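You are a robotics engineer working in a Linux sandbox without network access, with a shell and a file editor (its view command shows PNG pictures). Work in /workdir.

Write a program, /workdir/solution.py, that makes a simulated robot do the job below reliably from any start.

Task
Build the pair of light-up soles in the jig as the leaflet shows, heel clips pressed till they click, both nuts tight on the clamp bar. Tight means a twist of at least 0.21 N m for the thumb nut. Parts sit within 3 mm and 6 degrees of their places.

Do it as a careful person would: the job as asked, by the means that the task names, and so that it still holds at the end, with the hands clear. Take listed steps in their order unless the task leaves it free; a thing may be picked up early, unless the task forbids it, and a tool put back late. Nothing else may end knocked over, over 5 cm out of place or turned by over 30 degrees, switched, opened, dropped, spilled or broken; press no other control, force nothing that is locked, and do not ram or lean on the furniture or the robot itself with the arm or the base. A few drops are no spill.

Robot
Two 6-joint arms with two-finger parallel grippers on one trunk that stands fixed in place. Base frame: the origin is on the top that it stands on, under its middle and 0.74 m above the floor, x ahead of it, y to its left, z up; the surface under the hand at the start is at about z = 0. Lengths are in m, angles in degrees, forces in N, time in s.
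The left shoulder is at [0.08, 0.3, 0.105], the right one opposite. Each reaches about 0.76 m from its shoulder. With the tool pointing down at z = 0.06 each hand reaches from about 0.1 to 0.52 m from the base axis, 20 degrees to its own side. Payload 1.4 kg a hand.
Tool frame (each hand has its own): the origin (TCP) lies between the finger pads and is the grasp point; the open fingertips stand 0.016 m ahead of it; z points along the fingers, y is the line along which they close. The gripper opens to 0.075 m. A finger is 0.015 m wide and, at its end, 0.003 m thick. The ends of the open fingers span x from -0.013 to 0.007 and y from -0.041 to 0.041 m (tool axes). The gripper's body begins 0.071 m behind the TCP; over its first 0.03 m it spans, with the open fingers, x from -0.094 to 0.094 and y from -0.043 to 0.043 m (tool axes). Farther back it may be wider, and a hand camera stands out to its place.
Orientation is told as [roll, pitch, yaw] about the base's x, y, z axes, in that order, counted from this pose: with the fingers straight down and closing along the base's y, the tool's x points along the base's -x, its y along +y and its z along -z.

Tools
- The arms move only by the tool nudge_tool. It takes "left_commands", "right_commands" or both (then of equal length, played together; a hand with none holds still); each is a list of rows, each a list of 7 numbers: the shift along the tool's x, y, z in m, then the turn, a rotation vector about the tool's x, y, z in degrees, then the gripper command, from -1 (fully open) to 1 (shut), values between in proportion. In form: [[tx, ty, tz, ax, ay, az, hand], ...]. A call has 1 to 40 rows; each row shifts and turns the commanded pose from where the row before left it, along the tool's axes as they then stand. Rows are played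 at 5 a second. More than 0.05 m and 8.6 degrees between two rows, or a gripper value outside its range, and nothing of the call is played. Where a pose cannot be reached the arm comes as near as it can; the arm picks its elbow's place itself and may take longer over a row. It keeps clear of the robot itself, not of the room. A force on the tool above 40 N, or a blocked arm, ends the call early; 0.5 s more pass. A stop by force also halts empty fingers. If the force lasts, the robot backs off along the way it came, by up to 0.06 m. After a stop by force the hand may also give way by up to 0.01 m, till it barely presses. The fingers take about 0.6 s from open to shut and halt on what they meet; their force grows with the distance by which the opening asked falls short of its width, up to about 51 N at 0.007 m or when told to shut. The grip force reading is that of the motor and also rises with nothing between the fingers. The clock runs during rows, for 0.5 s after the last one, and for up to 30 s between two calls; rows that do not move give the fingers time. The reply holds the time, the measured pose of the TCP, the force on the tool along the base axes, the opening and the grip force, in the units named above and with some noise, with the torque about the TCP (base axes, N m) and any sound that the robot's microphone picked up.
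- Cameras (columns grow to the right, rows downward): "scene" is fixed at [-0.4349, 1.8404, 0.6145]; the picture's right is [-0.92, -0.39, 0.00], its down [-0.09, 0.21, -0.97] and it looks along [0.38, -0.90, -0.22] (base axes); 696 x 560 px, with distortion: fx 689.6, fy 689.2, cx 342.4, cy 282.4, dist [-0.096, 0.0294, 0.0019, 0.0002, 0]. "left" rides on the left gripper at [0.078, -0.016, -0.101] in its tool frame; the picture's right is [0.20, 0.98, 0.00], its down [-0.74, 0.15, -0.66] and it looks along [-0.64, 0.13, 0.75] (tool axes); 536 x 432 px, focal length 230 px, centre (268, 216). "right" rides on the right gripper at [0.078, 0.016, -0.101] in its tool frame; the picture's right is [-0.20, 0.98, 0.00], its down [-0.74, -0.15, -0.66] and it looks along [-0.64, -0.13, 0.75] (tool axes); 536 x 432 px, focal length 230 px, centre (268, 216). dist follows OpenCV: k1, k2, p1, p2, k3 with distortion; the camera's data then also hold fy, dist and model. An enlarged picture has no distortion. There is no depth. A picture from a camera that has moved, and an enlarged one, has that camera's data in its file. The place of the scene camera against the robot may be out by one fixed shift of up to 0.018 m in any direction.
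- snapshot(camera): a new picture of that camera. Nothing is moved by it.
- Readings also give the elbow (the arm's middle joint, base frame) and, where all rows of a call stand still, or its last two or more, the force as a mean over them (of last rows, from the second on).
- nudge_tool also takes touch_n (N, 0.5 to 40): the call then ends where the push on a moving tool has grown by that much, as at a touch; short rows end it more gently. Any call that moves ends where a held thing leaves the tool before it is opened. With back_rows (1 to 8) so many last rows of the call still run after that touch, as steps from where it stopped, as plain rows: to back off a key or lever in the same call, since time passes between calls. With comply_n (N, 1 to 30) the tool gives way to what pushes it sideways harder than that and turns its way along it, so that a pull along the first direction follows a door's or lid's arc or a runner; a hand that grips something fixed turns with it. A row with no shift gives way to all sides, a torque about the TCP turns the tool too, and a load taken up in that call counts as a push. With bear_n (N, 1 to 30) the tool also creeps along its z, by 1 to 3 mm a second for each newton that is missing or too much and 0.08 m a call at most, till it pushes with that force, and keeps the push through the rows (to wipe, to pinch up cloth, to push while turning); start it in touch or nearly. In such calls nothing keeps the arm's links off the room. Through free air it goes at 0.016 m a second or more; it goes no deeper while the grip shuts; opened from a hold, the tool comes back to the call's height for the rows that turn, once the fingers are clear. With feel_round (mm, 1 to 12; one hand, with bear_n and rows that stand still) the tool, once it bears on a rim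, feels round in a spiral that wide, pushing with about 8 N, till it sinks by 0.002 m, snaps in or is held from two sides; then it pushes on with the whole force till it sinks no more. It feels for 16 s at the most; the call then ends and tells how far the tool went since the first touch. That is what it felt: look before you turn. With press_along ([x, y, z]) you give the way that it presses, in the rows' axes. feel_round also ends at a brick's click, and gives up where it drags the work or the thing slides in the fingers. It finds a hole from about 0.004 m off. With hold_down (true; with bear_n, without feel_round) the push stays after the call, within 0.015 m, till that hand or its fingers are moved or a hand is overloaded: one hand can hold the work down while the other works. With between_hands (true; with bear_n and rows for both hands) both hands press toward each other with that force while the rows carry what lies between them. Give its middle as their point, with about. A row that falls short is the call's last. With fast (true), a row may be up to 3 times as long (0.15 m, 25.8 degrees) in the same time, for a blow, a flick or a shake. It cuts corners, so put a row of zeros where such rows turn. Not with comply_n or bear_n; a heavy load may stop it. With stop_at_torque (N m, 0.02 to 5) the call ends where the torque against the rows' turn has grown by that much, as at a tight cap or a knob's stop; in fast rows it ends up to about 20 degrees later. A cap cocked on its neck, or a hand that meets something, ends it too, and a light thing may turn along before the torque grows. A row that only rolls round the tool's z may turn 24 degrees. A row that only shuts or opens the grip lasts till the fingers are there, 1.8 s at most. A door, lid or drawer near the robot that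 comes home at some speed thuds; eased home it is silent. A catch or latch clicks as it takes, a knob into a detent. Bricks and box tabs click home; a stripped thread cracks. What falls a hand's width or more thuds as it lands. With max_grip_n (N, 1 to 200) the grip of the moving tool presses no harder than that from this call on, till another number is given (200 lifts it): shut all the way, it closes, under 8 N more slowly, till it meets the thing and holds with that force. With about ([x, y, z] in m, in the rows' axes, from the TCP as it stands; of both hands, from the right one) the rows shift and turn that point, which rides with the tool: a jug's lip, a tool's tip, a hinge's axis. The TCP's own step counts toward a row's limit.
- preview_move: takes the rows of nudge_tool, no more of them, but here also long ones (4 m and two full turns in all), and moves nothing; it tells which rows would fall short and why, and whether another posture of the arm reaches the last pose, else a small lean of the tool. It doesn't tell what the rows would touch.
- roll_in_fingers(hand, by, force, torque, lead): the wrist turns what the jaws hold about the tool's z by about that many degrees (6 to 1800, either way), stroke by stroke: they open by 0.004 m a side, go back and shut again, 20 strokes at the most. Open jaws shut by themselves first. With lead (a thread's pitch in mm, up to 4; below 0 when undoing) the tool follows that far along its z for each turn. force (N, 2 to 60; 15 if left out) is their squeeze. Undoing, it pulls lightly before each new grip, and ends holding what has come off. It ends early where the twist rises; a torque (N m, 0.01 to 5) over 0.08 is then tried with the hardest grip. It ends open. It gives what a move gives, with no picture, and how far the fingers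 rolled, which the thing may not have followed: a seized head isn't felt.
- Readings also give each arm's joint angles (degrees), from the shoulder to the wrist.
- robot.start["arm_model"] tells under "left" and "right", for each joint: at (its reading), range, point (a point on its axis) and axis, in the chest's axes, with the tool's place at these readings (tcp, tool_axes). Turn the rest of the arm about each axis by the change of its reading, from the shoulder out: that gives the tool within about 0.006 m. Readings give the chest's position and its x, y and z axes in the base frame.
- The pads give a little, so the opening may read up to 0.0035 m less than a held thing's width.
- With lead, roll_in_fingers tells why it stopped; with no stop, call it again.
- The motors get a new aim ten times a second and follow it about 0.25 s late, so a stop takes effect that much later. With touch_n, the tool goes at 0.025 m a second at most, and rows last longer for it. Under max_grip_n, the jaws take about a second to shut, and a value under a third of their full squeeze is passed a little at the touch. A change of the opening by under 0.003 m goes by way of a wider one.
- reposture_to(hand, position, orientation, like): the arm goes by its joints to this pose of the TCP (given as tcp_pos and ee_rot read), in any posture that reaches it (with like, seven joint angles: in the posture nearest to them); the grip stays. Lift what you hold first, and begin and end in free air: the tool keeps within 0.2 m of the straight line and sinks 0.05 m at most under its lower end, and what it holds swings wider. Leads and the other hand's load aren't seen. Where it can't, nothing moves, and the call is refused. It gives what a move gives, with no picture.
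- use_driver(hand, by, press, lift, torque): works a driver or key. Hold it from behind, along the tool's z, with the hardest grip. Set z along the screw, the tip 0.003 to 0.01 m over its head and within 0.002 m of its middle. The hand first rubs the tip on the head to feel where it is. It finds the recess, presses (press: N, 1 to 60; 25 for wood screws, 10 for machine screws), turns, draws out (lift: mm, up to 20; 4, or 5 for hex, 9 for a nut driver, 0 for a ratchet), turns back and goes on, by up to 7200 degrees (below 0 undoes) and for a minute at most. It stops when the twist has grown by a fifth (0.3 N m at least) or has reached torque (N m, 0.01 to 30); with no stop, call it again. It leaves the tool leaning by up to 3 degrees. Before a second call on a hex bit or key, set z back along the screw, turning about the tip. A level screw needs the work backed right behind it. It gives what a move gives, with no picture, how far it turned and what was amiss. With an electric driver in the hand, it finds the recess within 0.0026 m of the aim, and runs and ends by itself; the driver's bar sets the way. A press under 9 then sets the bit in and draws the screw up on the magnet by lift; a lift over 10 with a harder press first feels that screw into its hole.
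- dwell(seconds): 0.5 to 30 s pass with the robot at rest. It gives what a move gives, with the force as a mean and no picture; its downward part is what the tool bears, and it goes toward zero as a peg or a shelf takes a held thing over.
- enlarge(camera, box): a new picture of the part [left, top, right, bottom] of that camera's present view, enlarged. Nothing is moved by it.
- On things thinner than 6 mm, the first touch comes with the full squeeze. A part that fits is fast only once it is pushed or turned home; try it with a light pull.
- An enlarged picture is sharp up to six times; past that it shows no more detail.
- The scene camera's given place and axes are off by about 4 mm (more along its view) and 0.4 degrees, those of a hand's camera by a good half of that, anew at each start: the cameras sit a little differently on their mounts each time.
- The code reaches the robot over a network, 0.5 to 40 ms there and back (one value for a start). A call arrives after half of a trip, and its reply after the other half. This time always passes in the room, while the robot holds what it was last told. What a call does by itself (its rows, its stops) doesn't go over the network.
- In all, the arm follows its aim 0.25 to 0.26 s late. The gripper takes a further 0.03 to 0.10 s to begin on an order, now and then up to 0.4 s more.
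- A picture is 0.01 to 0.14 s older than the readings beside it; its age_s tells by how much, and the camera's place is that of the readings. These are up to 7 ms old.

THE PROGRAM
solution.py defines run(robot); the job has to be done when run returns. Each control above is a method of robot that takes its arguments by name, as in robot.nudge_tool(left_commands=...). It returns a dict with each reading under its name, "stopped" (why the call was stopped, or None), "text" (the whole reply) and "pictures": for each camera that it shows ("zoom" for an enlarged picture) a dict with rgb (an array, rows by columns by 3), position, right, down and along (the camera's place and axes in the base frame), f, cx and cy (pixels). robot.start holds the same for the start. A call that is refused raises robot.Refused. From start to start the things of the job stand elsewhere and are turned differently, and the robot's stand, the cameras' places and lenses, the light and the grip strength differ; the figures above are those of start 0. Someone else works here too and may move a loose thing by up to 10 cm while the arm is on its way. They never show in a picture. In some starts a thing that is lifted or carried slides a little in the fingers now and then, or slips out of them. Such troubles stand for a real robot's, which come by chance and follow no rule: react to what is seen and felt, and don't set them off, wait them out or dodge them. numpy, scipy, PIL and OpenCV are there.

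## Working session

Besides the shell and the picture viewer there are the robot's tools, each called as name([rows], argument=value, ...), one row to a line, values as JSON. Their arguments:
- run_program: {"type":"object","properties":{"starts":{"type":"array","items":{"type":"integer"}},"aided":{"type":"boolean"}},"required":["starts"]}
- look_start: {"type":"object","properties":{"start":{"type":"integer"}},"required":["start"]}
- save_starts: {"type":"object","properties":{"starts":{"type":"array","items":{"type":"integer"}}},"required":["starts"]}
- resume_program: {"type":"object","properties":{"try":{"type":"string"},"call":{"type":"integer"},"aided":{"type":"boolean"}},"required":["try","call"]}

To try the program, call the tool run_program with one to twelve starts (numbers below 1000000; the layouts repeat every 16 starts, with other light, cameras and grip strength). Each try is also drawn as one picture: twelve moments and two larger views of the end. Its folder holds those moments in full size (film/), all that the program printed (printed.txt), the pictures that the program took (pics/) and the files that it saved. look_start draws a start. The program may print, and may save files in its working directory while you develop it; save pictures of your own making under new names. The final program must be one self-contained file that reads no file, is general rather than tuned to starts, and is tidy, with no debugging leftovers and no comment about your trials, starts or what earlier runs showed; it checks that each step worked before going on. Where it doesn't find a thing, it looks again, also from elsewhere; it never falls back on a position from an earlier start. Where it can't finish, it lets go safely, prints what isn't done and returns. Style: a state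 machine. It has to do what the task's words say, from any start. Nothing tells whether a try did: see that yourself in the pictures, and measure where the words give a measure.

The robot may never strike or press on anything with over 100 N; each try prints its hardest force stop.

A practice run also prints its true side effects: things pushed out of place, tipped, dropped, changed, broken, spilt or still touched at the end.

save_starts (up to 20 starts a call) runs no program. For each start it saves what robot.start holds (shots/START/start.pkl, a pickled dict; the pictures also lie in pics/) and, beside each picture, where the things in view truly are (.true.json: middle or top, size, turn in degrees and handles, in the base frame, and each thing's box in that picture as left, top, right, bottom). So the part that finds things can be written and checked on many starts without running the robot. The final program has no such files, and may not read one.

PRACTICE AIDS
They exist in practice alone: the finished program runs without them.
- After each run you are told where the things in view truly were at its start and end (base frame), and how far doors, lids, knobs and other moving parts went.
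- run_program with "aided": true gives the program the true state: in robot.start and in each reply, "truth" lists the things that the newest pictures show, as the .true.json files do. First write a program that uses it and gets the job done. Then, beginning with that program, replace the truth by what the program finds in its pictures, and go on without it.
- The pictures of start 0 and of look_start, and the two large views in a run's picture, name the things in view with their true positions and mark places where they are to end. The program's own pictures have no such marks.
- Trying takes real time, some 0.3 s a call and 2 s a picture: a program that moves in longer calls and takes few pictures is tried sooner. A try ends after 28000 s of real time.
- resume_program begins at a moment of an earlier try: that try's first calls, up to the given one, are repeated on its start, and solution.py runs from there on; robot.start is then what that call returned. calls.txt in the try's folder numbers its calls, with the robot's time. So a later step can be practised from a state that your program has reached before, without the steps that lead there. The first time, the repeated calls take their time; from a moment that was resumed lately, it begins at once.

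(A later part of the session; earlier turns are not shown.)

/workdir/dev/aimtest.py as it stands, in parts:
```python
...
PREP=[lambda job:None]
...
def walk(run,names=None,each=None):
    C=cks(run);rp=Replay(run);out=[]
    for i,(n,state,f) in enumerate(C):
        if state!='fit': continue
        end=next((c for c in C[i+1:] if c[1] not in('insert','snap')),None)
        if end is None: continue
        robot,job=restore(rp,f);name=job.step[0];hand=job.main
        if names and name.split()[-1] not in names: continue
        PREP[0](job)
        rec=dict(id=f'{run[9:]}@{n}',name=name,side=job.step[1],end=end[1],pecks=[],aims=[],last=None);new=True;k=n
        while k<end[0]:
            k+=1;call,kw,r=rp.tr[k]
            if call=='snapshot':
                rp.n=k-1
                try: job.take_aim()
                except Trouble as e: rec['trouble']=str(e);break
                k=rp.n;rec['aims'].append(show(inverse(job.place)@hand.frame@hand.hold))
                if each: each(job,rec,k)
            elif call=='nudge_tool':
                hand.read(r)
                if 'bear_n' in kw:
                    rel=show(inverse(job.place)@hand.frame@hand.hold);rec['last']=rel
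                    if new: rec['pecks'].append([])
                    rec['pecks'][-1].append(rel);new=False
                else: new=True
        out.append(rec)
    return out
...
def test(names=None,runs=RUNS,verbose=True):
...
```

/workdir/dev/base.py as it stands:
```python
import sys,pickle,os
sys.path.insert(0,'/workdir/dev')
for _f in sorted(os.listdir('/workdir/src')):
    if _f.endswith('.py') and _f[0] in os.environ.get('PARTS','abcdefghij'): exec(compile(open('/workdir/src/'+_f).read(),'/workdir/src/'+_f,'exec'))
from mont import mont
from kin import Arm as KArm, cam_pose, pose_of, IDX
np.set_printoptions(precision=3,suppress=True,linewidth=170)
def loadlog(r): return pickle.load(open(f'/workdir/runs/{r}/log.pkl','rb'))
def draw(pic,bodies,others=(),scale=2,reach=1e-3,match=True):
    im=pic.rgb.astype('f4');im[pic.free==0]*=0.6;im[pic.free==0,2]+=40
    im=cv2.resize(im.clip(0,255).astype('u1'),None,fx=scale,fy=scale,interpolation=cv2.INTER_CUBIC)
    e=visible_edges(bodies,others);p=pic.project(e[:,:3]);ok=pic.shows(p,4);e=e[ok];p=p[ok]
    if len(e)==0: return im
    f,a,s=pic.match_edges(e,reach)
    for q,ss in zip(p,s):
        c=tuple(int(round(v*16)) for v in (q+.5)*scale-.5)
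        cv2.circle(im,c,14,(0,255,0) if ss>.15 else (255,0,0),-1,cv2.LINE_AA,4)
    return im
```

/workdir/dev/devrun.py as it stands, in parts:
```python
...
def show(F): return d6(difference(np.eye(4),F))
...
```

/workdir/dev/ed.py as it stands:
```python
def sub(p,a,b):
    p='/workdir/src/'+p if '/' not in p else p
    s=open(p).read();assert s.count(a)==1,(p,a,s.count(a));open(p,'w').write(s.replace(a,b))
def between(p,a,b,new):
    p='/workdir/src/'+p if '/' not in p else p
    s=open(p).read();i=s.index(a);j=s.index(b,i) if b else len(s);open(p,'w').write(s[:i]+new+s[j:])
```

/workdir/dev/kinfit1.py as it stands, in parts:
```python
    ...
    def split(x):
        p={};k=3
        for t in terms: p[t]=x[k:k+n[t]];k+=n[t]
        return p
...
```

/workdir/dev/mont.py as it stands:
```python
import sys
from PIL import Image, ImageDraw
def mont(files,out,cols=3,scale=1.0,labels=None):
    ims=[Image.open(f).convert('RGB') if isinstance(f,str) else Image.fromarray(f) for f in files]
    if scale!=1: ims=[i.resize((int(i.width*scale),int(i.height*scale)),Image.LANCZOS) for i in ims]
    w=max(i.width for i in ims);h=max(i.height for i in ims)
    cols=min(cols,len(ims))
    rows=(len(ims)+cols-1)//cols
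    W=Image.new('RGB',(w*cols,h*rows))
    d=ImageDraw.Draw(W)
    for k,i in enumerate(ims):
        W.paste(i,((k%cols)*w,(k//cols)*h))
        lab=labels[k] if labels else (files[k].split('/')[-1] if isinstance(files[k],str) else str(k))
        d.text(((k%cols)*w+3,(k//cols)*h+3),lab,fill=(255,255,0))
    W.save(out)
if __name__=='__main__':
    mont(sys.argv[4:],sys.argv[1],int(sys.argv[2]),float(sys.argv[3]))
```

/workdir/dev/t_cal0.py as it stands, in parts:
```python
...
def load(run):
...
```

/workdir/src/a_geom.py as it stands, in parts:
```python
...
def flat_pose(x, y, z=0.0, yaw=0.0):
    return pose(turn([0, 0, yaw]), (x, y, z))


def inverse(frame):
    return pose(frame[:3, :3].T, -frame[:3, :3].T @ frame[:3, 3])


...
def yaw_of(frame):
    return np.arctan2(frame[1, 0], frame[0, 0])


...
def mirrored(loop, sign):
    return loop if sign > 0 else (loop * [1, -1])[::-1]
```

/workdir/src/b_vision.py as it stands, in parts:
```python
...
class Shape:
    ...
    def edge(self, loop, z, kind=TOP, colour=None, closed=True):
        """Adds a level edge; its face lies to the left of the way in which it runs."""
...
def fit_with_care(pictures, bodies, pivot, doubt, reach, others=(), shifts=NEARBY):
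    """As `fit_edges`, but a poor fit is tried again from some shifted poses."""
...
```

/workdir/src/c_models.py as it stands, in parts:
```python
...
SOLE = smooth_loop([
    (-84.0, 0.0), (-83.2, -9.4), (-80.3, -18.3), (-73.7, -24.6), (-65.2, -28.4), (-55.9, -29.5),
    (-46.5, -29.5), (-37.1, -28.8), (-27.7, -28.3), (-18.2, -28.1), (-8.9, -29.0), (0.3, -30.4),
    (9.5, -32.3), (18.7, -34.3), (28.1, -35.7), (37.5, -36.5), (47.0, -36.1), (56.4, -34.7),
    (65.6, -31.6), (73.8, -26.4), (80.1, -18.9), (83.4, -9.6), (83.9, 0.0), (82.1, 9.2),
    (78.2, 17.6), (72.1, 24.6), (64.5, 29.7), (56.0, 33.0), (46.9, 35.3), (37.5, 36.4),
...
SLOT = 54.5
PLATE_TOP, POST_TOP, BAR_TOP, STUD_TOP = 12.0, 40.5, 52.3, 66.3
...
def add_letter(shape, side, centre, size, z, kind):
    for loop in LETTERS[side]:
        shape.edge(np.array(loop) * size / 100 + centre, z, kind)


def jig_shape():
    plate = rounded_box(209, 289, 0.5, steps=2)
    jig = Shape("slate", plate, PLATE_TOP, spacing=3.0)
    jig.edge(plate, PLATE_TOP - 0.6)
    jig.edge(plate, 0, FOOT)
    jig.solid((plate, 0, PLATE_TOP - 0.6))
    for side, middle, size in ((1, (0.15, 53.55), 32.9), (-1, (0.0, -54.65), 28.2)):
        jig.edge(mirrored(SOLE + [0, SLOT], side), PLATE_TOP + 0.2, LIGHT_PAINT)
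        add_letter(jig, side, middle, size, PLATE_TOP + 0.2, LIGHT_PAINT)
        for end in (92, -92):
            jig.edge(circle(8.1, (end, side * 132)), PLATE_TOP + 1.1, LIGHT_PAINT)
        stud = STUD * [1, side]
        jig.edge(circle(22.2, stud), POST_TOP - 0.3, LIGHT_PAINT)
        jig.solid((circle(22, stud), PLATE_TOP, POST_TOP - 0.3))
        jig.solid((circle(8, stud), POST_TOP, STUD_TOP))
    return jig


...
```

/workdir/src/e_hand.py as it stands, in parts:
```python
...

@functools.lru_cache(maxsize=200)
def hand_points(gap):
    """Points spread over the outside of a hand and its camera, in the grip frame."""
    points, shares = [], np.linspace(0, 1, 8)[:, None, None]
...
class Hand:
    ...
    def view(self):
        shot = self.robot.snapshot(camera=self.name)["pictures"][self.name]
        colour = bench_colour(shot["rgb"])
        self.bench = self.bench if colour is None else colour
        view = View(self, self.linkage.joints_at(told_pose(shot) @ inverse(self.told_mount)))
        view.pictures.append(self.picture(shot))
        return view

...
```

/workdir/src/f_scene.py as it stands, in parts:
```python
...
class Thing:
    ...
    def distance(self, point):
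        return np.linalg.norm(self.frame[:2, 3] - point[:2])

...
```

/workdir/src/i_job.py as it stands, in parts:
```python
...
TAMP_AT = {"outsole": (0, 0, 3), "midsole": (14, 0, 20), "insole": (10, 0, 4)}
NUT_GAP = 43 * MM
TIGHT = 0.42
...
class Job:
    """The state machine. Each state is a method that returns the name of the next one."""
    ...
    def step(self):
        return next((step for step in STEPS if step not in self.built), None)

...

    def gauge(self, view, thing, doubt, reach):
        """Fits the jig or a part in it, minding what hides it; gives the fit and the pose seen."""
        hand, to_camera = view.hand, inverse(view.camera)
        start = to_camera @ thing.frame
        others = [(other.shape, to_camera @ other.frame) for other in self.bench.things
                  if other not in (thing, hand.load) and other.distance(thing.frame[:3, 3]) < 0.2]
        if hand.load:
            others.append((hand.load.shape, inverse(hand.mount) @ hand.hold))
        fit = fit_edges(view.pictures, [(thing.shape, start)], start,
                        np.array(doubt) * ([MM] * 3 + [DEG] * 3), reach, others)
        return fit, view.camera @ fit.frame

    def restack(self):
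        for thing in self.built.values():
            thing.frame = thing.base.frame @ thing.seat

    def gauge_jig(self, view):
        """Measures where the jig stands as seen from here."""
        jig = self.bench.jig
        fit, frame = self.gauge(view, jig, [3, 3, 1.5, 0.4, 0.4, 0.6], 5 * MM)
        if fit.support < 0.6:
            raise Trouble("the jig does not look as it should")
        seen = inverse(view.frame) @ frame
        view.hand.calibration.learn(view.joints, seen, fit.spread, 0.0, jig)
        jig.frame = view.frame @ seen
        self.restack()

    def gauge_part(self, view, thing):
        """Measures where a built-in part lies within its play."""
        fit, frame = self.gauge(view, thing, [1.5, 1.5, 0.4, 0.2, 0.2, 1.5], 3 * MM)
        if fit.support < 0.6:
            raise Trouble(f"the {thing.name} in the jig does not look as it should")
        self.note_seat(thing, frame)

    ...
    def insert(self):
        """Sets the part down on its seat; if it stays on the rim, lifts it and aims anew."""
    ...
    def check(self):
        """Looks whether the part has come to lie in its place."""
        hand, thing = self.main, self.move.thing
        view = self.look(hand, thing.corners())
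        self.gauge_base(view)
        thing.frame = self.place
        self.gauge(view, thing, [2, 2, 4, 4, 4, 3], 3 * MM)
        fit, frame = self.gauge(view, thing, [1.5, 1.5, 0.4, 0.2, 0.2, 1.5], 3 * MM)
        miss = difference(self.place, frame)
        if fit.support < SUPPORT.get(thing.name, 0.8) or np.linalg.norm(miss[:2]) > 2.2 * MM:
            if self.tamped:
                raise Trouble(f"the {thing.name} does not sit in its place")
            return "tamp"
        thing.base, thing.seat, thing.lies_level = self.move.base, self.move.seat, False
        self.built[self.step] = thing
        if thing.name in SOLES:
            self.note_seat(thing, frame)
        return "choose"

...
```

```bash
cd /workdir; grep -n "gel pad" runs/027_start58/log.txt | head -5; grep -n "== fit ('gel pad'" runs/027_start58/log.txt | head -1 | cut -d: -f1 | xargs -I{} sed -n '{},$p' runs/027_start58/log.txt | sed -E 's/ +/ /g' | cut -c1-150 | grep "==\|gauge\|!!" | head -40; grep "gauge midsole" runs/027_start58/log.txt | head -12 | sed -E 's/ +/ /g'; ls runs/027_start58/v*
```

```text
265:== choose ('gel pad', 1) [501] t=746 
266:== approach ('gel pad', 1) [501] t=746 left [316.  52. -15.] thing [421.64 343.75   0.     0.     0.    15.86] grasp [ 0.   0.   5.5  0.   0.  90. ] gap 51.6
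268:== grip ('gel pad', 1) [505] t=757 
272:== ferry ('gel pad', 1) [509] t=763 
274:== choose ('gel pad', 1) [515] t=774 
== fit ('gel pad', 1) [529] t=799 
 [532] gauge jig z1.5 sup 0.62 seen 661 step [ 0.39 -0.14 0.44 -1.1 0.21 0.4 ]
 [532] gauge midsole z0.4 sup 0.54 seen 918 step [-0.06 -0.95 0.07 0.03 0.15 1.36]
!! fit: the midsole in the jig does not look as it should
== recover ('gel pad', 1) [532] t=804 
== ferry ('gel pad', 1) [533] t=809 
== choose ('gel pad', 1) [539] t=824 
== approach ('gel pad', 1) [539] t=824 right final thing [ 317.12 51.64 0. -0. -0. -134.63] grasp [ 0. 0. 5.5 0. 0. 90. ] gap 51.6
== grip ('gel pad', 1) [542] t=826 
== fit ('gel pad', 1) [547] t=833 
 [550] gauge jig z1.5 sup 0.64 seen 676 step [ 1.61 -0.44 1. -0.48 0.69 0.31]
 [550] gauge midsole z0.4 sup 0.56 seen 918 step [-1.21 -0.91 -0.42 0.05 -0.11 1.19]
!! fit: the midsole in the jig does not look as it should
== recover ('gel pad', 1) [550] t=841 
== ferry ('gel pad', 1) [551] t=846 
== choose ('gel pad', 1) [557] t=857 
== approach ('gel pad', 1) [557] t=857 right final thing [316.65 51.89 0. 0. 0. -15.2 ] grasp [ 0. 0. 5.5 0. 0. 90. ] gap 51.6
== grip ('gel pad', 1) [560] t=859 
== fit ('gel pad', 1) [568] t=869 
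 [571] gauge jig z1.5 sup 0.65 seen 670 step [ 0.21 -0.42 -0. 0.02 0.18 0.02]
 [571] gauge midsole z0.4 sup 0.54 seen 936 step [-1.52 -0.57 -0.63 0.05 -0.16 1.18]
!! fit: the midsole in the jig does not look as it should
== recover ('gel pad', 1) [571] t=873 
== ferry ('gel pad', 1) [572] t=878 
== choose ('gel pad', 1) [578] t=890 
== approach ('gel pad', 1) [578] t=890 right final thing [316.4 54. 0. 0. 0. -14.72] grasp [ 0. 0. 5.5 0. 0. 90. ] gap 51.6
== grip ('gel pad', 1) [581] t=891 
== fit ('gel pad', 1) [586] t=899 
 [589] gauge jig z1.5 sup 0.68 seen 661 step [ 0.14 0.45 0.04 -0.08 0.09 0.13]
 [589] gauge midsole z0.4 sup 0.54 seen 920 step [-1.54 -0.9 -0.53 0.08 -0.14 1.15]
!! fit: the midsole in the jig does not look as it should
== recover ('gel pad', 1) [589] t=903 
== ferry ('gel pad', 1) [590] t=908 
== choose ('gel pad', 1) [596] t=920 
== approach ('gel pad', 1) [596] t=920 right final thing [334.26 53.41 0. 0. 0. -60.01] grasp [ 0. 0. 5.5 0. 0. 90. ] gap 51.6
== grip ('gel pad', 1) [599] t=922 
== fit ('gel pad', 1) [607] t=932 
 [610] gauge jig z1.5 sup 0.69 seen 664 step [ 0.09 -0.19 0.27 0.02 -0.04 -0.08]
 [610] gauge midsole z0.4 sup 0.57 seen 926 step [-1.61 -0.67 -0.64 0.08 -0.14 1.18]
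!! fit: the midsole in the jig does not look as it should
 [365] gauge midsole z4 sup 1.00 seen 992 step [-0.44 -0.41 0.37 -0.06 0.07 -0.01]
 [365] gauge midsole z0.4 sup 1.00 seen 992 step [-0.4 -0.41 0.3 -0.02 0.02 -0. ]
 [393] gauge midsole z4 sup 0.98 seen 984 step [-0.61 0.02 0.35 -0.06 0.09 0.05]
 [393] gauge midsole z0.4 sup 0.98 seen 984 step [-0.56 0.02 0.28 -0.03 0.04 0.06]
 [423] gauge midsole z0.4 sup 0.99 seen 435 step [-0.19 -0.13 0.14 -0. 0.04 0.14]
 [426] gauge midsole z0.4 sup 0.99 seen 379 step [ 0.03 0.3 0.03 -0.01 -0.04 0.06]
 [440] gauge midsole z0.4 sup 0.96 seen 716 step [ 0.36 -0.36 0. -0.02 0.04 -0.46]
 [489] gauge midsole z0.4 sup 0.98 seen 517 step [-0.34 0.2 0.3 0.02 0.03 0.07]
 [492] gauge midsole z0.4 sup 0.99 seen 413 step [ 0.02 -0.13 0.18 0.01 -0.05 0.04]
 [501] gauge midsole z0.4 sup 0.95 seen 643 step [0.06 0.06 0.11 0.01 0.02 0.1 ]
 [532] gauge midsole z0.4 sup 0.54 seen 918 step [-0.06 -0.95 0.07 0.03 0.15 1.36]
 [550] gauge midsole z0.4 sup 0.56 seen 918 step [-1.21 -0.91 -0.42 0.05 -0.11 1.19]
runs/027_start58/v0451_trouble.png
runs/027_start58/v0532_jig1.5.png
runs/027_start58/v0532_midsole0.4.png
runs/027_start58/v0532_trouble.png
runs/027_start58/v0550_jig1.5.png
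runs/027_start58/v0550_midsole0.4.png
runs/027_start58/v0550_trouble.png
runs/027_start58/v0571_jig1.5.png
runs/027_start58/v0571_midsole0.4.png
runs/027_start58/v0571_trouble.png
runs/027_start58/v0589_jig1.5.png
runs/027_start58/v0589_midsole0.4.png
runs/027_start58/v0589_trouble.png
runs/027_start58/v0610_jig1.5.png
runs/027_start58/v0610_midsole0.4.png
```

```bash
cd /workdir; python3 dev/mont.py tmp/a.png 1 0.9 runs/027_start58/v0532_jig1.5.png runs/027_start58/v0589_midsole0.4.png
```

```text
(no output)
```

View /workdir/tmp/a.png

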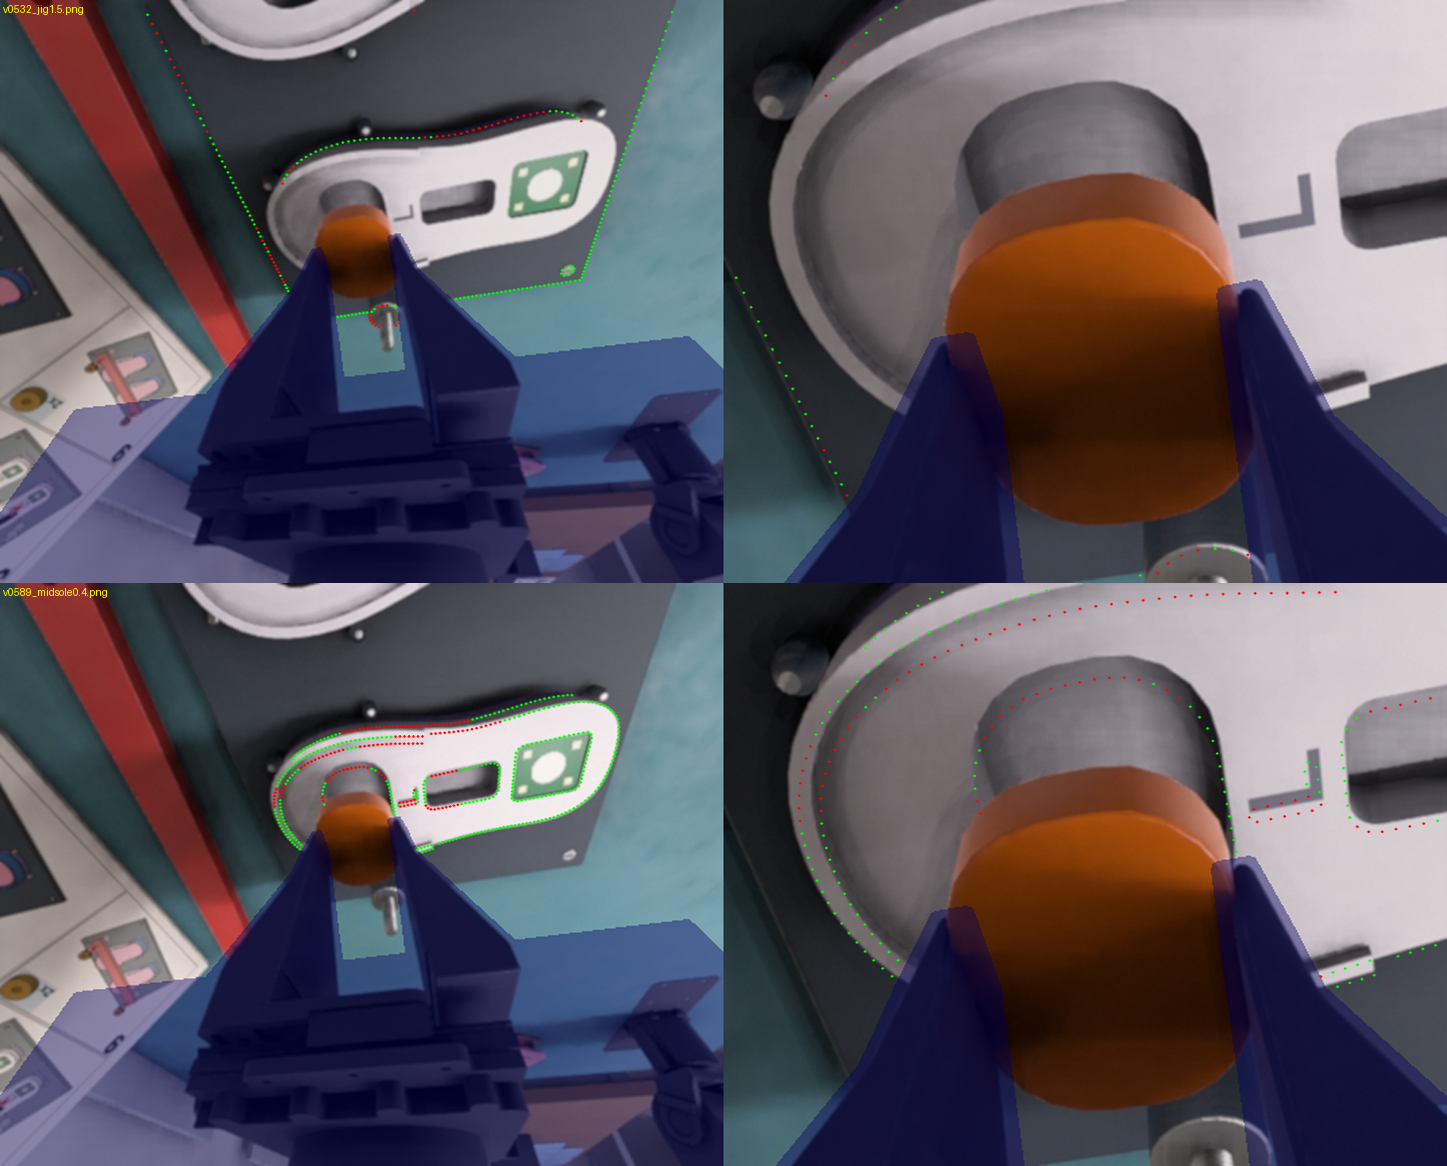

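```bash
cd /workdir; cat dev/ed.py; python3 - <<'E'
import sys;sys.path.insert(0,'/workdir/dev')
from ed import *
sub('c_models.py','''def jig_shape():
    plate''','''@functools.lru_cache
def jig_shape(bare_slots=(1, -1)):
    plate''')
sub('c_models.py','''        jig.edge(mirrored(SOLE + [0, SLOT], side), PLATE_TOP + 0.2, LIGHT_PAINT)
        add_letter(jig, side, middle, size, PLATE_TOP + 0.2, LIGHT_PAINT)
''','''        if side in bare_slots:
            jig.edge(mirrored(SOLE + [0, SLOT], side), PLATE_TOP + 0.2, LIGHT_PAINT)
            add_letter(jig, side, middle, size, PLATE_TOP + 0.2, LIGHT_PAINT)
''')
between('i_job.py','    def gauge(self, view','    def restack','''    def gauge(self, view, things, doubt, reach, shifts=()):
        """Fits things in the jig as one, minding what hides them.

        Gives the fit and the pose in which the first of them is seen.
        """
        hand, to_camera = view.hand, inverse(view.camera)
        bodies = [(thing.shape, to_camera @ thing.frame) for thing in things]
        others = [(other.shape, to_camera @ other.frame) for other in self.bench.things
                  if other not in (*things, hand.load) and other.distance(self.bench.jig.frame[:3, 3]) < 0.25]
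        if hand.load:
            others.append((hand.load.shape, inverse(hand.mount) @ hand.hold))
        fit = fit_with_care(view.pictures, bodies, bodies[0][1],
                            np.array(doubt) * ([MM] * 3 + [DEG] * 3), reach, others, shifts)
        return fit, view.camera @ fit.frame

''')
sub('i_job.py','''        fit, frame = self.gauge(view, jig, [3, 3, 1.5, 0.4, 0.4, 0.6], 5 * MM)
''','''        stack = [thing for thing in self.built.values() if thing.name in GAUGED]
        fit, frame = self.gauge(view, [jig] + stack, [3, 3, 1.5, 0.4, 0.4, 0.6], 5 * MM)
''')
sub('i_job.py','self.gauge(view, thing, [1.5, 1.5, 0.4, 0.2, 0.2, 1.5], 3 * MM)\n        if','self.gauge(view, [thing], [1.5, 1.5, 0.4, 0.2, 0.2, 1.5], 3 * MM)\n        if')
sub('i_job.py','''        self.gauge(view, thing, [2, 2, 4, 4, 4, 3], 3 * MM)
        fit, frame = self.gauge(view, thing, ''','''        self.gauge(view, [thing], [2, 2, 4, 4, 4, 3], 3 * MM)
        fit, frame = self.gauge(view, [thing], ''')
sub('i_job.py','NUT_GAP =','GAUGED = SOLES + ("clamp bar",)\nNUT_GAP =')
E
cat > dev/t_aim.py <<'E'
from aimtest import *
import base
def prep(job):
    job.bench.jig.shape=jig_shape(tuple(s for s in(1,-1) if('outsole',s) not in job.built))
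PREP[0]=prep
v=sys.argv[1]
if v=='1': base.GAUGED=()
if v=='2': base.GAUGED=('outsole','midsole','clamp bar')
if v in('4','5'):
    if v=='5': base.GAUGED=('outsole','midsole','clamp bar')
    o=Job.gauge_base
    def gb(j,view):
        o(j,view)
        if j.step[0]=='thumb nut':
            bar=j.built['clamp bar',0];fit,frame=j.gauge(view,[bar],[1.5,1.5,.4,.2,.2,1.5],3*MM)
            j.bench.jig.frame=frame@inverse(bar.seat);j.restack()
    Job.gauge_base=gb
test(sys.argv[2].split(',') if len(sys.argv)>2 else None,verbose=len(sys.argv)>3)
E
cd dev; for v in 1 2 3; do echo V$v; python3 t_aim.py $v; done
```

```text
def sub(p,a,b):
    p='/workdir/src/'+p if '/' not in p else p
    s=open(p).read();assert s.count(a)==1,(p,a,s.count(a));open(p,'w').write(s.replace(a,b))
def between(p,a,b,new):
    p='/workdir/src/'+p if '/' not in p else p
    s=open(p).read();i=s.index(a);j=s.index(b,i) if b else len(s);open(p,'w').write(s[:i]+new+s[j:])
V1
# outsole: n=16 end mean [ 0.48  0.53 -0.09] sd [0.59 0.59 0.26] troubles 0
# midsole: n=16 end mean [-0.02  0.08 -0.  ] sd [0.8  0.55 0.26] troubles 0
# light module: n=16 end mean [ 0.15 -0.    6.33] sd [0.67 0.5  0.7 ] troubles 0
# gel pad: n=14 end mean [-0.29  0.18  6.65] sd [1.02 0.74 1.01] troubles 0
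# arch shank: n=14 end mean [0.02 0.04 6.7 ] sd [0.61 0.43 1.32] troubles 0
# heel clip: n=14 end mean [-0.09  0.34 -0.74] sd [0.37 0.41 0.26] troubles 0
# insole: n=14 end mean [0.56 0.3  1.02] sd [0.61 0.52 0.8 ] troubles 0
# clamp bar: n=7 end mean [ 0.7  -1.01 -0.32] sd [1.38 1.45 0.6 ] troubles 0
# thumb nut: n=12 end mean [ 0.3  -0.03  7.88] sd [1.19 0.88 1.34] troubles 0
V2
# outsole: n=16 end mean [0.52 0.64 0.01] sd [0.59 0.56 0.23] troubles 0
# midsole: n=16 end mean [0.02 0.09 0.15] sd [0.81 0.43 0.25] troubles 0
# light module: n=16 end mean [ 0.15 -0.    6.39] sd [0.67 0.49 0.66] troubles 0
# gel pad: n=14 end mean [-0.28  0.18  6.62] sd [0.99 0.72 1.1 ] troubles 0
# arch shank: n=14 end mean [0.01 0.05 6.89] sd [0.6  0.43 1.45] troubles 0
# heel clip: n=14 end mean [-0.1   0.35 -0.67] sd [0.37 0.42 0.31] troubles 0
# insole: n=14 end mean [0.6  0.27 1.14] sd [0.6  0.6  0.83] troubles 0
# clamp bar: n=7 end mean [ 0.44 -0.76 -0.34] sd [1.23 1.15 0.65] troubles 0
# thumb nut: n=12 end mean [-1.   -0.86  9.53] sd [1.43 0.97 2.63] troubles 0
V3
# outsole: n=16 end mean [0.52 0.64 0.01] sd [0.59 0.56 0.23] troubles 0
# midsole: n=16 end mean [0.02 0.09 0.15] sd [0.81 0.43 0.25] troubles 0
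# light module: n=16 end mean [ 0.15 -0.    6.39] sd [0.67 0.49 0.66] troubles 0
# gel pad: n=14 end mean [-0.28  0.18  6.62] sd [0.99 0.72 1.1 ] troubles 0
# arch shank: n=14 end mean [0.01 0.05 6.89] sd [0.6  0.43 1.45] troubles 0
# heel clip: n=14 end mean [-0.1   0.35 -0.67] sd [0.37 0.42 0.31] troubles 0
# insole: n=14 end mean [0.6  0.27 1.15] sd [0.59 0.59 0.81] troubles 0
# clamp bar: n=7 end mean [ 0.58 -0.92 -0.85] sd [1.29 1.4  0.87] troubles 0
# thumb nut: n=12 end mean [-0.98 -0.76  9.34] sd [1.4  0.99 2.62] troubles 0
```

```bash
cd /workdir/dev; for v in 2 5; do echo V$v; python3 t_aim.py $v nut,bar v; done
```

```text
V2
# clamp bar: n=7 end mean [ 0.44 -0.76 -0.34] sd [1.23 1.15 0.65] troubles 0
   56@867    0 1.1,-1.9,26.4>-0.7 | end 1.2 -1.3 -0.7 let_go 
   57@1009   0 0.5,0.1,26.9>0.0 | end 1.7 -0.3 0.0 let_go 
   59@807    0 0.5,-0.4,21.4>0.7 | end 0.6 0.7 0.7 let_go 
   60@841    0 0.1,-0.7,21.3>4.1 / -0.0,-0.8,21.8>-1.5 | end -2.2 -3.2 -1.5 let_go 
   61@958    0 -0.1,-0.8,25.2>-0.1 | end 0.4 0.1 -0.1 let_go 
   62@799    0 0.9,-0.8,22.0>-0.7 | end 1.4 -0.8 -0.7 let_go 
   63@907    0 0.1,-0.4,18.4>-0.1 | end -0.0 -0.5 -0.1 let_go 
# thumb nut: n=12 end mean [-1.   -0.86  9.53] sd [1.43 0.97 2.63] troubles 0
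   56@898    1 0.9,1.2,15.2>14.7 / 0.5,-0.2,15.3>15.0 / -0.6,-0.1,16.1>15.5 / -0.5,-0.0,16.1>15.7 / 0.4,0.3,16.1>15.9 / -0.2,-0.0,16.0>8.5 | end -0.5 -1.1 8.5 screw 
   57@1062   1 -0.7,1.6,8.6 | end -0.7 1.6 8.6 screw 
   57@1210  -1 0.7,-0.8,14.5>14.4 / 1.4,-1.0,13.9>13.6 / 1.4,-1.1,14.3>14.1 / 1.8,0.1,14.6>14.4 / 1.3,-0.9,14.5>14.3 / 2.7,-0.5,14.7>14.5 | end 2.7 0.0 14.5 recover 
   57@1317  -1 -0.3,-1.9,14.1 | end -0.3 -1.9 14.1 screw 
   59@835    1 -0.8,0.7,15.5>7.9 | end -0.3 -0.5 7.9 screw 
   59@1139  -1 -0.2,-0.2,17.5>17.0 / -0.9,0.0,17.2>16.9 / -1.4,0.4,17.7>9.8 | end -0.7 -1.2 9.8 screw 
   60@896    1 -0.4,0.6,16.2>15.6 / -1.2,-1.8,10.8>8.9 | end -0.7 -1.6 8.9 screw 
   61@1001   1 -0.2,-0.5,15.9>15.6 / 0.3,-0.3,16.4>16.0 / -1.0,-0.3,16.6>9.0 | end -2.4 -0.9 9.0 screw 
   61@1233  -1 -3.2,-0.8,15.3>15.2 / -3.2,-0.5,15.2>15.1 / -4.3,-0.8,15.9>15.6 / -4.9,-2.5,15.9 | end -4.9 -2.5 15.9 screw 
   62@864    1 -1.0,-0.7,6.9 | end -1.2 -0.8 6.6 screw 
   62@985   -1 -1.4,-1.4,10.7 | end -1.6 -0.7 9.0 screw 
   63@958    1 1.2,-0.9,7.4 | end 0.9 -0.3 7.0 screw 
   63@1065  -1 0.4,-0.6,9.1 | end 0.4 -0.5 9.1 screw 
V5
# clamp bar: n=7 end mean [ 0.44 -0.76 -0.34] sd [1.23 1.15 0.65] troubles 0
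   56@867    0 1.1,-1.9,26.4>-0.7 | end 1.2 -1.3 -0.7 let_go 
   57@1009   0 0.5,0.1,26.9>0.0 | end 1.7 -0.3 0.0 let_go 
   59@807    0 0.5,-0.4,21.4>0.7 | end 0.6 0.7 0.7 let_go 
   60@841    0 0.1,-0.7,21.3>4.1 / -0.0,-0.8,21.8>-1.5 | end -2.2 -3.2 -1.5 let_go 
   61@958    0 -0.1,-0.8,25.2>-0.1 | end 0.4 0.1 -0.1 let_go 
   62@799    0 0.9,-0.8,22.0>-0.7 | end 1.4 -0.8 -0.7 let_go 
   63@907    0 0.1,-0.4,18.4>-0.1 | end -0.0 -0.5 -0.1 let_go 
# thumb nut: n=12 end mean [-1.19 -0.91  9.78] sd [1.49 1.15 2.75] troubles 0
   56@898    1 0.6,0.5,15.4>14.9 / 0.2,-1.0,15.5>15.2 / -0.9,-0.9,16.3>15.8 / -0.9,-0.9,16.4>15.9 / 0.0,-0.4,16.3>16.1 / -0.5,-0.8,16.2>8.7 | end -0.9 -1.9 8.7 screw 
   57@1062   1 -1.4,1.7,8.5 | end -1.4 1.7 8.5 screw 
   57@1210  -1 1.3,-1.5,15.3>15.2 / 2.0,-1.6,14.7>14.4 / 2.1,-1.7,15.2>14.9 / 2.4,-0.6,15.3>15.1 / 1.7,-1.3,15.0>14.8 / 3.2,-1.2,15.4>15.2 | end 3.2 -0.6 15.2 recover 
   57@1317  -1 -0.8,-2.6,14.9 | end -0.8 -2.6 14.9 screw 
   59@835    1 -0.4,0.8,15.7>8.1 | end 0.1 -0.4 8.1 screw 
   59@1139  -1 -0.1,-0.2,17.4>16.9 / -0.9,0.1,17.1>16.9 / -1.3,0.5,17.7>9.8 | end -0.6 -1.1 9.8 screw 
   60@896    1 -0.3,2.0,16.2>15.7 / -1.2,-0.6,10.9>9.0 | end -0.6 -0.3 9.0 screw 
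   61@1001   1 -0.3,-1.0,16.0>15.7 / 0.2,-0.9,16.5>16.1 / -1.1,-1.0,16.7>9.1 | end -2.6 -1.5 9.1 screw 
   61@1233  -1 -2.8,-2.0,15.9>15.8 / -2.8,-1.6,15.7>15.6 / -4.0,-1.9,16.6>16.2 / -5.2,-2.6,16.4 | end -5.2 -2.6 16.4 screw 
   62@864    1 -1.3,-0.8,7.3 | end -1.5 -0.9 6.9 screw 
   62@985   -1 -1.7,-0.7,10.7 | end -1.9 0.1 9.0 screw 
   63@958    1 1.0,-1.2,7.9 | end 0.7 -0.6 7.6 screw 
   63@1065  -1 0.3,-0.8,9.4 | end 0.3 -0.7 9.4 screw 
```

```bash
cd /workdir/dev; python3 - <<'E'
from ed import *
sub('/workdir/dev/aimtest.py',"rel=show(inverse(job.place)@hand.frame@hand.hold);rec['last']=rel","rel=show(inverse(job.place)@hand.frame@hand.hold);rel[:3]=flat_pose(0,0,0,yaw_of(job.place)-yaw_of(hand.frame))[:3,:3]@rel[:3];rec['last']=rel")
E
cat >> t_aim.py <<'E'
E
python3 t_aim.py 5 nut,pad,midsole,module,shank v | cut -c1-170
```

```text
# midsole: n=16 end mean [0.03 0.09 0.15] sd [0.8  0.43 0.25] troubles 0
   56@227    1 3.6,0.8,7.1>4.2 / 1.5,-1.1,8.4>8.1 / 3.2,1.3,7.7>4.5 / -1.4,0.6,7.5>3.8 / -0.7,0.9,7.7>-0.1 / -1.5,0.8,6.8>-0.0 | end -0.9 0.9 0.3 let_go 
   56@406   -1 -0.1,-0.1,0.0 | end 0.2 -0.1 -0.3 let_go 
   57@281    1 1.6,0.5,6.0>3.7 / 1.6,1.2,5.3>4.1 / 1.4,1.0,4.7>4.4 / -1.8,1.7,8.3>0.4 / -1.5,1.2,6.6>3.1 / -1.8,0.8,8.6>4.2 | end -0.2 0.2 0.1 let_go 
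   57@464   -1 -0.2,0.2,0.7>0.1 | end 0.3 0.7 0.1 let_go 
   58@212    1 2.2,0.2,6.1>3.4 / 1.7,0.1,5.5>3.4 / 2.0,0.3,5.0>3.9 / -1.0,2.5,8.4>0.3 / -0.1,1.2,6.7>0.0 / -1.7,0.4,6.3>4.2 | end 0.3 -0.2 0.5 let_go 
   58@378   -1 -0.1,0.4,0.4 | end 0.1 0.2 0.3 let_go 
   59@185    1 4.0,0.2,7.3>4.8 / 1.6,-0.4,6.3>0.8 / 2.5,0.0,6.7>3.9 / -0.2,0.4,6.9>0.5 / -0.7,0.2,2.4>0.1 / -0.3,0.5,2.1>-0.2 | end -0.1 -0.1 0.5 let_go 
   59@329   -1 1.8,-0.7,5.5>4.0 / 1.2,-0.1,5.2>3.6 / -0.3,0.4,3.8 | end 0.9 -0.2 0.3 let_go 
   60@194    1 3.6,1.7,7.7>4.3 / 2.9,1.5,7.5>7.2 / 2.0,-0.1,6.8>2.9 / -0.3,0.4,6.6>-0.0 / 0.2,1.6,6.3>-0.7 / -0.1,1.7,7.2>-0.4 | end -1.2 0.3 0.1 let_go 
   60@349   -1 1.7,0.5,5.4>3.2 / 1.5,-0.1,5.5>2.2 / 0.8,0.5,4.5>2.6 / -0.9,-0.1,2.7 | end 0.6 0.4 -0.1 let_go 
   61@213    1 1.8,-0.0,5.8>3.8 / 1.4,-0.5,8.2>8.3 / 1.3,0.2,6.2>3.6 / -1.0,1.9,8.3>0.2 / -1.5,0.8,6.1>4.1 / -1.0,1.4,8.8>4.3 | end -1.3 -0.6 -0.2 let_go 
   61@387   -1 1.0,-0.5,4.8>-0.1 | end 1.2 -0.4 -0.1 let_go 
   62@211    1 2.0,-0.0,5.2>4.0 / 1.2,0.9,5.6>5.0 / 1.9,0.6,5.2>5.1 / -2.5,0.6,8.3>4.7 / -0.8,1.2,9.0>8.4 / -1.6,0.2,6.1>1.0 | end -1.1 0.2 0.7 let_go 
   62@367   -1 0.0,0.3,1.1 | end 0.6 0.7 0.1 let_go 
   63@230    1 2.2,0.2,7.2>4.5 / 1.8,0.5,6.2>4.1 / 0.8,0.7,3.3>3.7 / -1.0,-0.1,6.5>0.6 / -0.3,0.5,5.2>3.8 / -1.3,0.9,9.4>4.3 | end 1.5 -0.4 0.0 let_go 
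   63@386   -1 -0.2,0.8,8.3>8.2 / 1.3,-0.5,5.5>3.5 / -0.9,-0.7,3.5 | end -0.5 -0.3 0.1 let_go 
# light module: n=16 end mean [0.48 0.22 6.39] sd [0.49 0.44 0.66] troubles 0
   56@449    1 0.1,0.2,6.8 | end 0.1 0.2 6.8 let_go 
   56@488   -1 -0.3,-0.4,6.2 | end -0.3 -0.2 6.1 let_go 
   57@493    1 0.3,0.4,5.0 | end 0.2 0.6 4.7 let_go 
   57@535   -1 0.7,0.4,7.2 | end 0.8 0.5 7.0 let_go 
   58@420    1 0.4,0.4,6.5 | end 0.4 0.5 6.3 let_go 
   58@486   -1 0.6,0.7,7.0 | end 0.6 0.7 7.0 let_go 
   59@393    1 0.3,0.5,6.4 | end 0.5 -0.0 6.2 let_go 
   59@445   -1 1.3,0.1,6.9 | end 1.3 0.1 6.9 let_go 
   60@447    1 1.4,0.8,5.9 | end 1.4 0.8 5.9 let_go 
   60@492   -1 1.0,-0.8,5.7 | end 1.0 -0.8 5.7 let_go 
   61@418    1 0.5,0.2,6.2 | end 0.5 0.2 6.2 let_go 
   61@445   -1 0.8,0.1,6.0 | end 0.9 0.0 5.8 let_go 
   62@414    1 0.3,0.8,7.5 | end 0.3 0.8 7.5 let_go 
   62@459   -1 0.1,0.3,6.9 | end 0.1 0.4 6.7 let_go 
   63@443    1 -0.3,-0.4,6.5 | end -0.3 -0.4 6.5 let_go 
   63@489   -1 0.2,0.0,7.1 | end 0.3 0.2 6.9 let_go 
# gel pad: n=14 end mean [-0.01 -0.51  6.62] sd [0.74 0.9  1.1 ] troubles 0
   56@514    1 0.2,-0.7,5.5 | end 0.3 -0.5 5.3 let_go 
   56@541   -1 1.0,-0.6,11.9>4.2 | end -0.7 -1.5 4.2 let_go 
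   57@624    1 -0.1,0.0,11.4>11.1 / 0.5,-0.7,11.3>7.2 | end 0.5 -1.3 7.2 let_go 
   57@666   -1 -0.4,0.4,12.2>11.7 / 0.3,-1.3,7.8 | end 0.5 -1.2 7.5 let_go 
   59@470    1 0.1,-0.3,11.7>7.2 | end -1.1 0.9 7.2 let_go 
   59@513   -1 -0.1,1.3,7.7 | end 0.5 1.5 7.9 let_go 
   60@544    1 0.6,-1.6,6.6 | end 0.8 -1.6 6.3 let_go 
   60@576   -1 1.6,-1.9,11.8>11.7 / 1.6,-2.0,11.7>5.9 | end -0.3 -0.9 5.9 let_go 
   61@487    1 0.8,-0.1,11.8>11.0 / 0.8,-0.8,11.4>10.9 / 0.5,-0.4,11.8>11.6 / 0.9,-1.2,11.8>11.6 / 1.1,-1.3,12.2>11.7 / 0.9,-1.7,12.1>11.5 | end 0.6 -2.2 11.5 recover 
   61@599    1 0.5,0.8,7.5 | end 0.2 0.5 7.2 let_go 
   61@627   -1 0.4,-1.0,12.1>12.1 / 0.3,-1.8,11.7>11.5 / 0.7,0.3,11.7>5.4 | end -1.8 0.0 5.4 let_go 
   62@486    1 0.9,-0.5,7.6 | end 0.9 -0.5 7.6 let_go 
   62@526   -1 0.4,-1.0,7.4 | end 0.4 -1.0 7.4 let_go 
   63@536    1 0.9,-0.0,11.6>11.6 / -0.0,-0.6,7.8 | end -0.2 -0.8 7.8 let_go 
   63@578   -1 0.3,-0.5,11.8>5.8 | end -0.1 -0.9 5.8 let_go 
# arch shank: n=14 end mean [0.2  0.02 6.89] sd [0.52 0.49 1.45] troubles 0
   56@578    1 0.7,-0.3,11.9>11.9 / -0.2,0.4,11.8>11.9 / -0.4,0.5,11.9>11.6 / 1.4,-0.6,11.9>11.7 / -0.1,-1.3,6.7 | end 0.1 -1.0 3.9 let_go 
   56@667   -1 2.0,0.6,11.8>11.3 / -0.5,0.6,7.0 | end -0.5 0.6 7.0 let_go 
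   57@718    1 0.3,0.4,8.4 | end 0.3 0.4 8.4 let_go 
   57@744   -1 0.1,-0.8,7.9 | end 0.1 -0.6 7.8 let_go 
   59@546    1 0.9,-0.3,6.8 | end 0.9 -0.0 6.7 let_go 
   59@576   -1 0.1,-0.4,6.7 | end 0.1 -0.4 6.7 let_go 
   60@642    1 0.7,0.0,7.3 | end 0.7 0.0 7.3 let_go 
   60@663   -1 0.6,-0.3,8.8 | end 0.6 -0.3 8.8 let_go 
   61@687    1 -1.1,0.4,10.6 | end -0.9 0.7 6.3 let_go 
   61@721   -1 -0.0,-0.5,6.6 | end -0.0 -0.2 6.5 let_go 
   62@566    1 -0.2,0.3,8.5 | end -0.2 0.3 8.5 let_go 
   62@589   -1 1.0,0.7,7.1 | end 1.0 0.7 7.1 let_go 
   63@625    1 0.0,-0.3,3.8 | end 0.0 -0.3 3.8 let_go 
   63@650   -1 0.7,0.4,7.7 | end 0.7 0.4 7.7 let_go 
# thumb nut: n=12 end mean [-1.11  0.35  9.78] sd [1.84 1.02 2.75] troubles 0
   56@898    1 0.8,0.0,15.4>14.9 / -0.5,-0.9,15.5>15.2 / -1.2,-0.1,16.3>15.8 / -1.3,-0.1,16.4>15.9 / -0.2,-0.3,16.3>16.1 / -0.9,-0.3,16.2>8.7 | end -1.9 -0.9 8.7 screw 
   57@1062   1 2.2,-0.0,8.5 | end 2.2 -0.0 8.5 screw 
   57@1210  -1 -0.4,2.0,15.3>15.2 / -1.0,2.3,14.7>14.4 / -1.0,2.5,15.2>14.9 / -1.8,1.7,15.3>15.1 / -0.9,1.9,15.0>14.8 / -2.3,2.6,15.4>15.2 | end -2.5 2.1 15.2 recover 
   57@1317  -1 -1.5,2.3,14.9 | end -1.5 2.3 14.9 screw 
   59@835    1 0.8,-0.2,15.7>8.1 | end -0.4 0.2 8.1 screw 
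   59@1139  -1 -0.2,-0.1,17.4>16.9 / -0.6,0.7,17.1>16.9 / -0.7,1.2,17.7>9.8 | end -1.2 -0.5 9.8 screw 
   60@896    1 1.0,1.8,16.2>15.7 / -1.3,0.3,10.9>9.0 | end -0.7 0.2 9.0 screw 
   61@1001   1 -0.8,-0.6,16.0>15.7 / -0.5,-0.8,16.5>16.1 / -1.5,-0.0,16.7>9.1 | end -2.9 0.5 9.1 screw 
   61@1233  -1 -3.4,0.3,15.9>15.8 / -3.2,0.6,15.7>15.6 / -4.3,1.0,16.6>16.2 / -5.6,1.2,16.4 | end -5.6 1.2 16.4 screw 
   62@864    1 0.2,1.5,7.3 | end 0.3 1.7 6.9 screw 
   62@985   -1 -1.7,0.6,10.7 | end -1.4 1.2 9.0 screw 
   63@958    1 0.0,-1.6,7.9 | end 0.2 -0.9 7.6 screw 
   63@1065  -1 -0.3,-0.8,9.4 | end -0.2 -0.7 9.4 screw 
```

```bash
cd /workdir; for r in 57 58 59; do echo "## $r"; grep -B7 -A4 "did not get down" runs/027_start$r/log.txt | sed -E 's/ +/ /g' | cut -c1-220; done; grep -B8 -A2 "recover: the" runs/027_start59/log.txt | sed -E 's/ +/ /g' | cut -c1-250
```

```text
## 57
 [764] gauge arch shank z0.4 sup 0.85 seen 120 step [-0.34 -0.09 0.14 -0. -0.03 0.12]
== choose ('heel clip', 1) [764] t=962 
== approach ('heel clip', 1) [764] t=962 left [284. 52. 135.] thing [525.77 186.58 0. 0. 0. 167.37] grasp [-17.08 14.6 11. 0. 0. 72.78] gap 20.8
 [768] spot n=1 sup 0.98 seen 424 step [-0.54 2.21 -0.19 0.01 -0.66 -0.31] 
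== grip ('heel clip', 1) [768] t=976 
 [770] settled [ 0.41 -0.44 -1.72 -0.09 0.09 0.16]
 [775] settled [ 1.01 -1.01 3.43 -0.36 -0.33 -0.04]
!! grip: the fingers did not get down beside the heel clip
== recover ('heel clip', 1) [775] t=984 
== choose ('heel clip', 1) [777] t=988 
== approach ('heel clip', 1) [777] t=988 left [284. 52. 150.] thing [526.54 184.23 0. 0. 0. 167.07] grasp [-18.54 7.27 11. 0. 0. 82.74] gap 20.8
 [780] spot n=1 sup 0.97 seen 436 step [-0.49 -2.01 0.2 0.02 -0.24 0.44] 
## 58
 [440] gauge light module z0.4 sup 0.95 seen 130 step [-0.08 0.23 0.14 0.01 0.03 0.37]
== choose ('light module', -1) [440] t=656 
== approach ('light module', -1) [440] t=656 right [ 316. 52. -105.] thing [ 533.24 -550.63 0. 0. 0. 142.08] grasp [ 0. 0. 5.5 31.26 -0. 177.27] gap 45.8
 [443] spot n=1 sup 1.00 seen 163 step [-1.24 1.99 -1.85 0.09 -0.23 -1.57] 
== grip ('light module', -1) [443] t=664 
 [446] settled [ 0.36 -0.21 -0.64 -0.25 0.11 -0.02]
 [451] settled [ 1.51 -1.22 3.68 -0.16 -0.41 -0.08]
!! grip: the fingers did not get down beside the light module
== recover ('light module', -1) [451] t=674 
== choose ('light module', -1) [453] t=678 
== approach ('light module', -1) [453] t=678 right [316. 52. -15.] thing [ 532.87 -552.53 0. 0. 0. 140.35] grasp [ 0. 0. 5.5 29.54 -2.58 167.55] gap 48.1
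 [456] spot n=12 sup 0.84 seen 190 step [ 0.07 -1.82 -3. -0. -0.2 0.86] 
## 59
 [591] gauge arch shank z0.4 sup 0.84 seen 115 step [-0.28 0.33 0.16 -0. -0.02 -0.47]
== choose ('heel clip', 1) [591] t=818 
== approach ('heel clip', 1) [591] t=818 left [316. 68. -45.] thing [539.35 627.92 0. 0. 0. 77.99] grasp [-17.08 14.6 11. -17.76 24.1 71.25] gap 20.8
 [594] spot n=1 sup 0.92 seen 356 step [ 2.55 0.95 -1.55 0.32 -0.47 -0.38] 
== grip ('heel clip', 1) [594] t=826 
 [598] settled [-0.65 -1.3 -5.88 -0.66 0.54 -0.19]
 [603] settled [ 1.97 0.95 3.5 0.35 -0.5 -0.32]
!! grip: the fingers did not get down beside the heel clip
== recover ('heel clip', 1) [603] t=837 
!! recover: the left arm did not get to its goal
== recover ('heel clip', 1) [605] t=841 
== choose ('heel clip', 1) [605] t=841 
== approach ('heel clip', 1) [605] t=841 left [316. 68. 60.] thing [539.22 630.56 0. 0. 0. 77.52] grasp [ -0.78 29.83 11. 39.01 6.6 -156.45] gap 20.8
 [609] spot n=3 sup 0.93 seen 374 step [ 1.45 3.22 -1.39 0.62 -0.39 4.2 ] 
== grip ('heel clip', 1) [609] t=854 
 [613] settled [-0.62 -0.03 2.3 -0.02 -0.07 0.17]
 [618] settled [ 1.02 1.02 3.45 0.17 -0.3 0.11]
!! grip: the fingers did not get down beside the heel clip
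== recover ('heel clip', 1) [618] t=864 
== choose ('heel clip', 1) [620] t=868 
== approach ('heel clip', 1) [620] t=868 left [316. 68. -15.] thing [536.66 632.88 0. 0. 0. 81.63] grasp [-18.54 7.27 11. -27.08 -23.85 -94.45] gap 20.8
 [623] spot n=1 sup 0.98 seen 361 step [-2.86 -0.52 -1.05 0.49 0.59 0.49] 
== choose ('heel clip', 1) [591] t=818 
== approach ('heel clip', 1) [591] t=818 left [316. 68. -45.] thing [539.35 627.92 0. 0. 0. 77.99] grasp [-17.08 14.6 11. -17.76 24.1 71.25] gap 20.8
 [594] spot n=1 sup 0.92 seen 356 step [ 2.55 0.95 -1.55 0.32 -0.47 -0.38] 
== grip ('heel clip', 1) [594] t=826 
 [598] settled [-0.65 -1.3 -5.88 -0.66 0.54 -0.19]
 [603] settled [ 1.97 0.95 3.5 0.35 -0.5 -0.32]
!! grip: the fingers did not get down beside the heel clip
== recover ('heel clip', 1) [603] t=837 
!! recover: the left arm did not get to its goal
== recover ('heel clip', 1) [605] t=841 
== choose ('heel clip', 1) [605] t=841 
```

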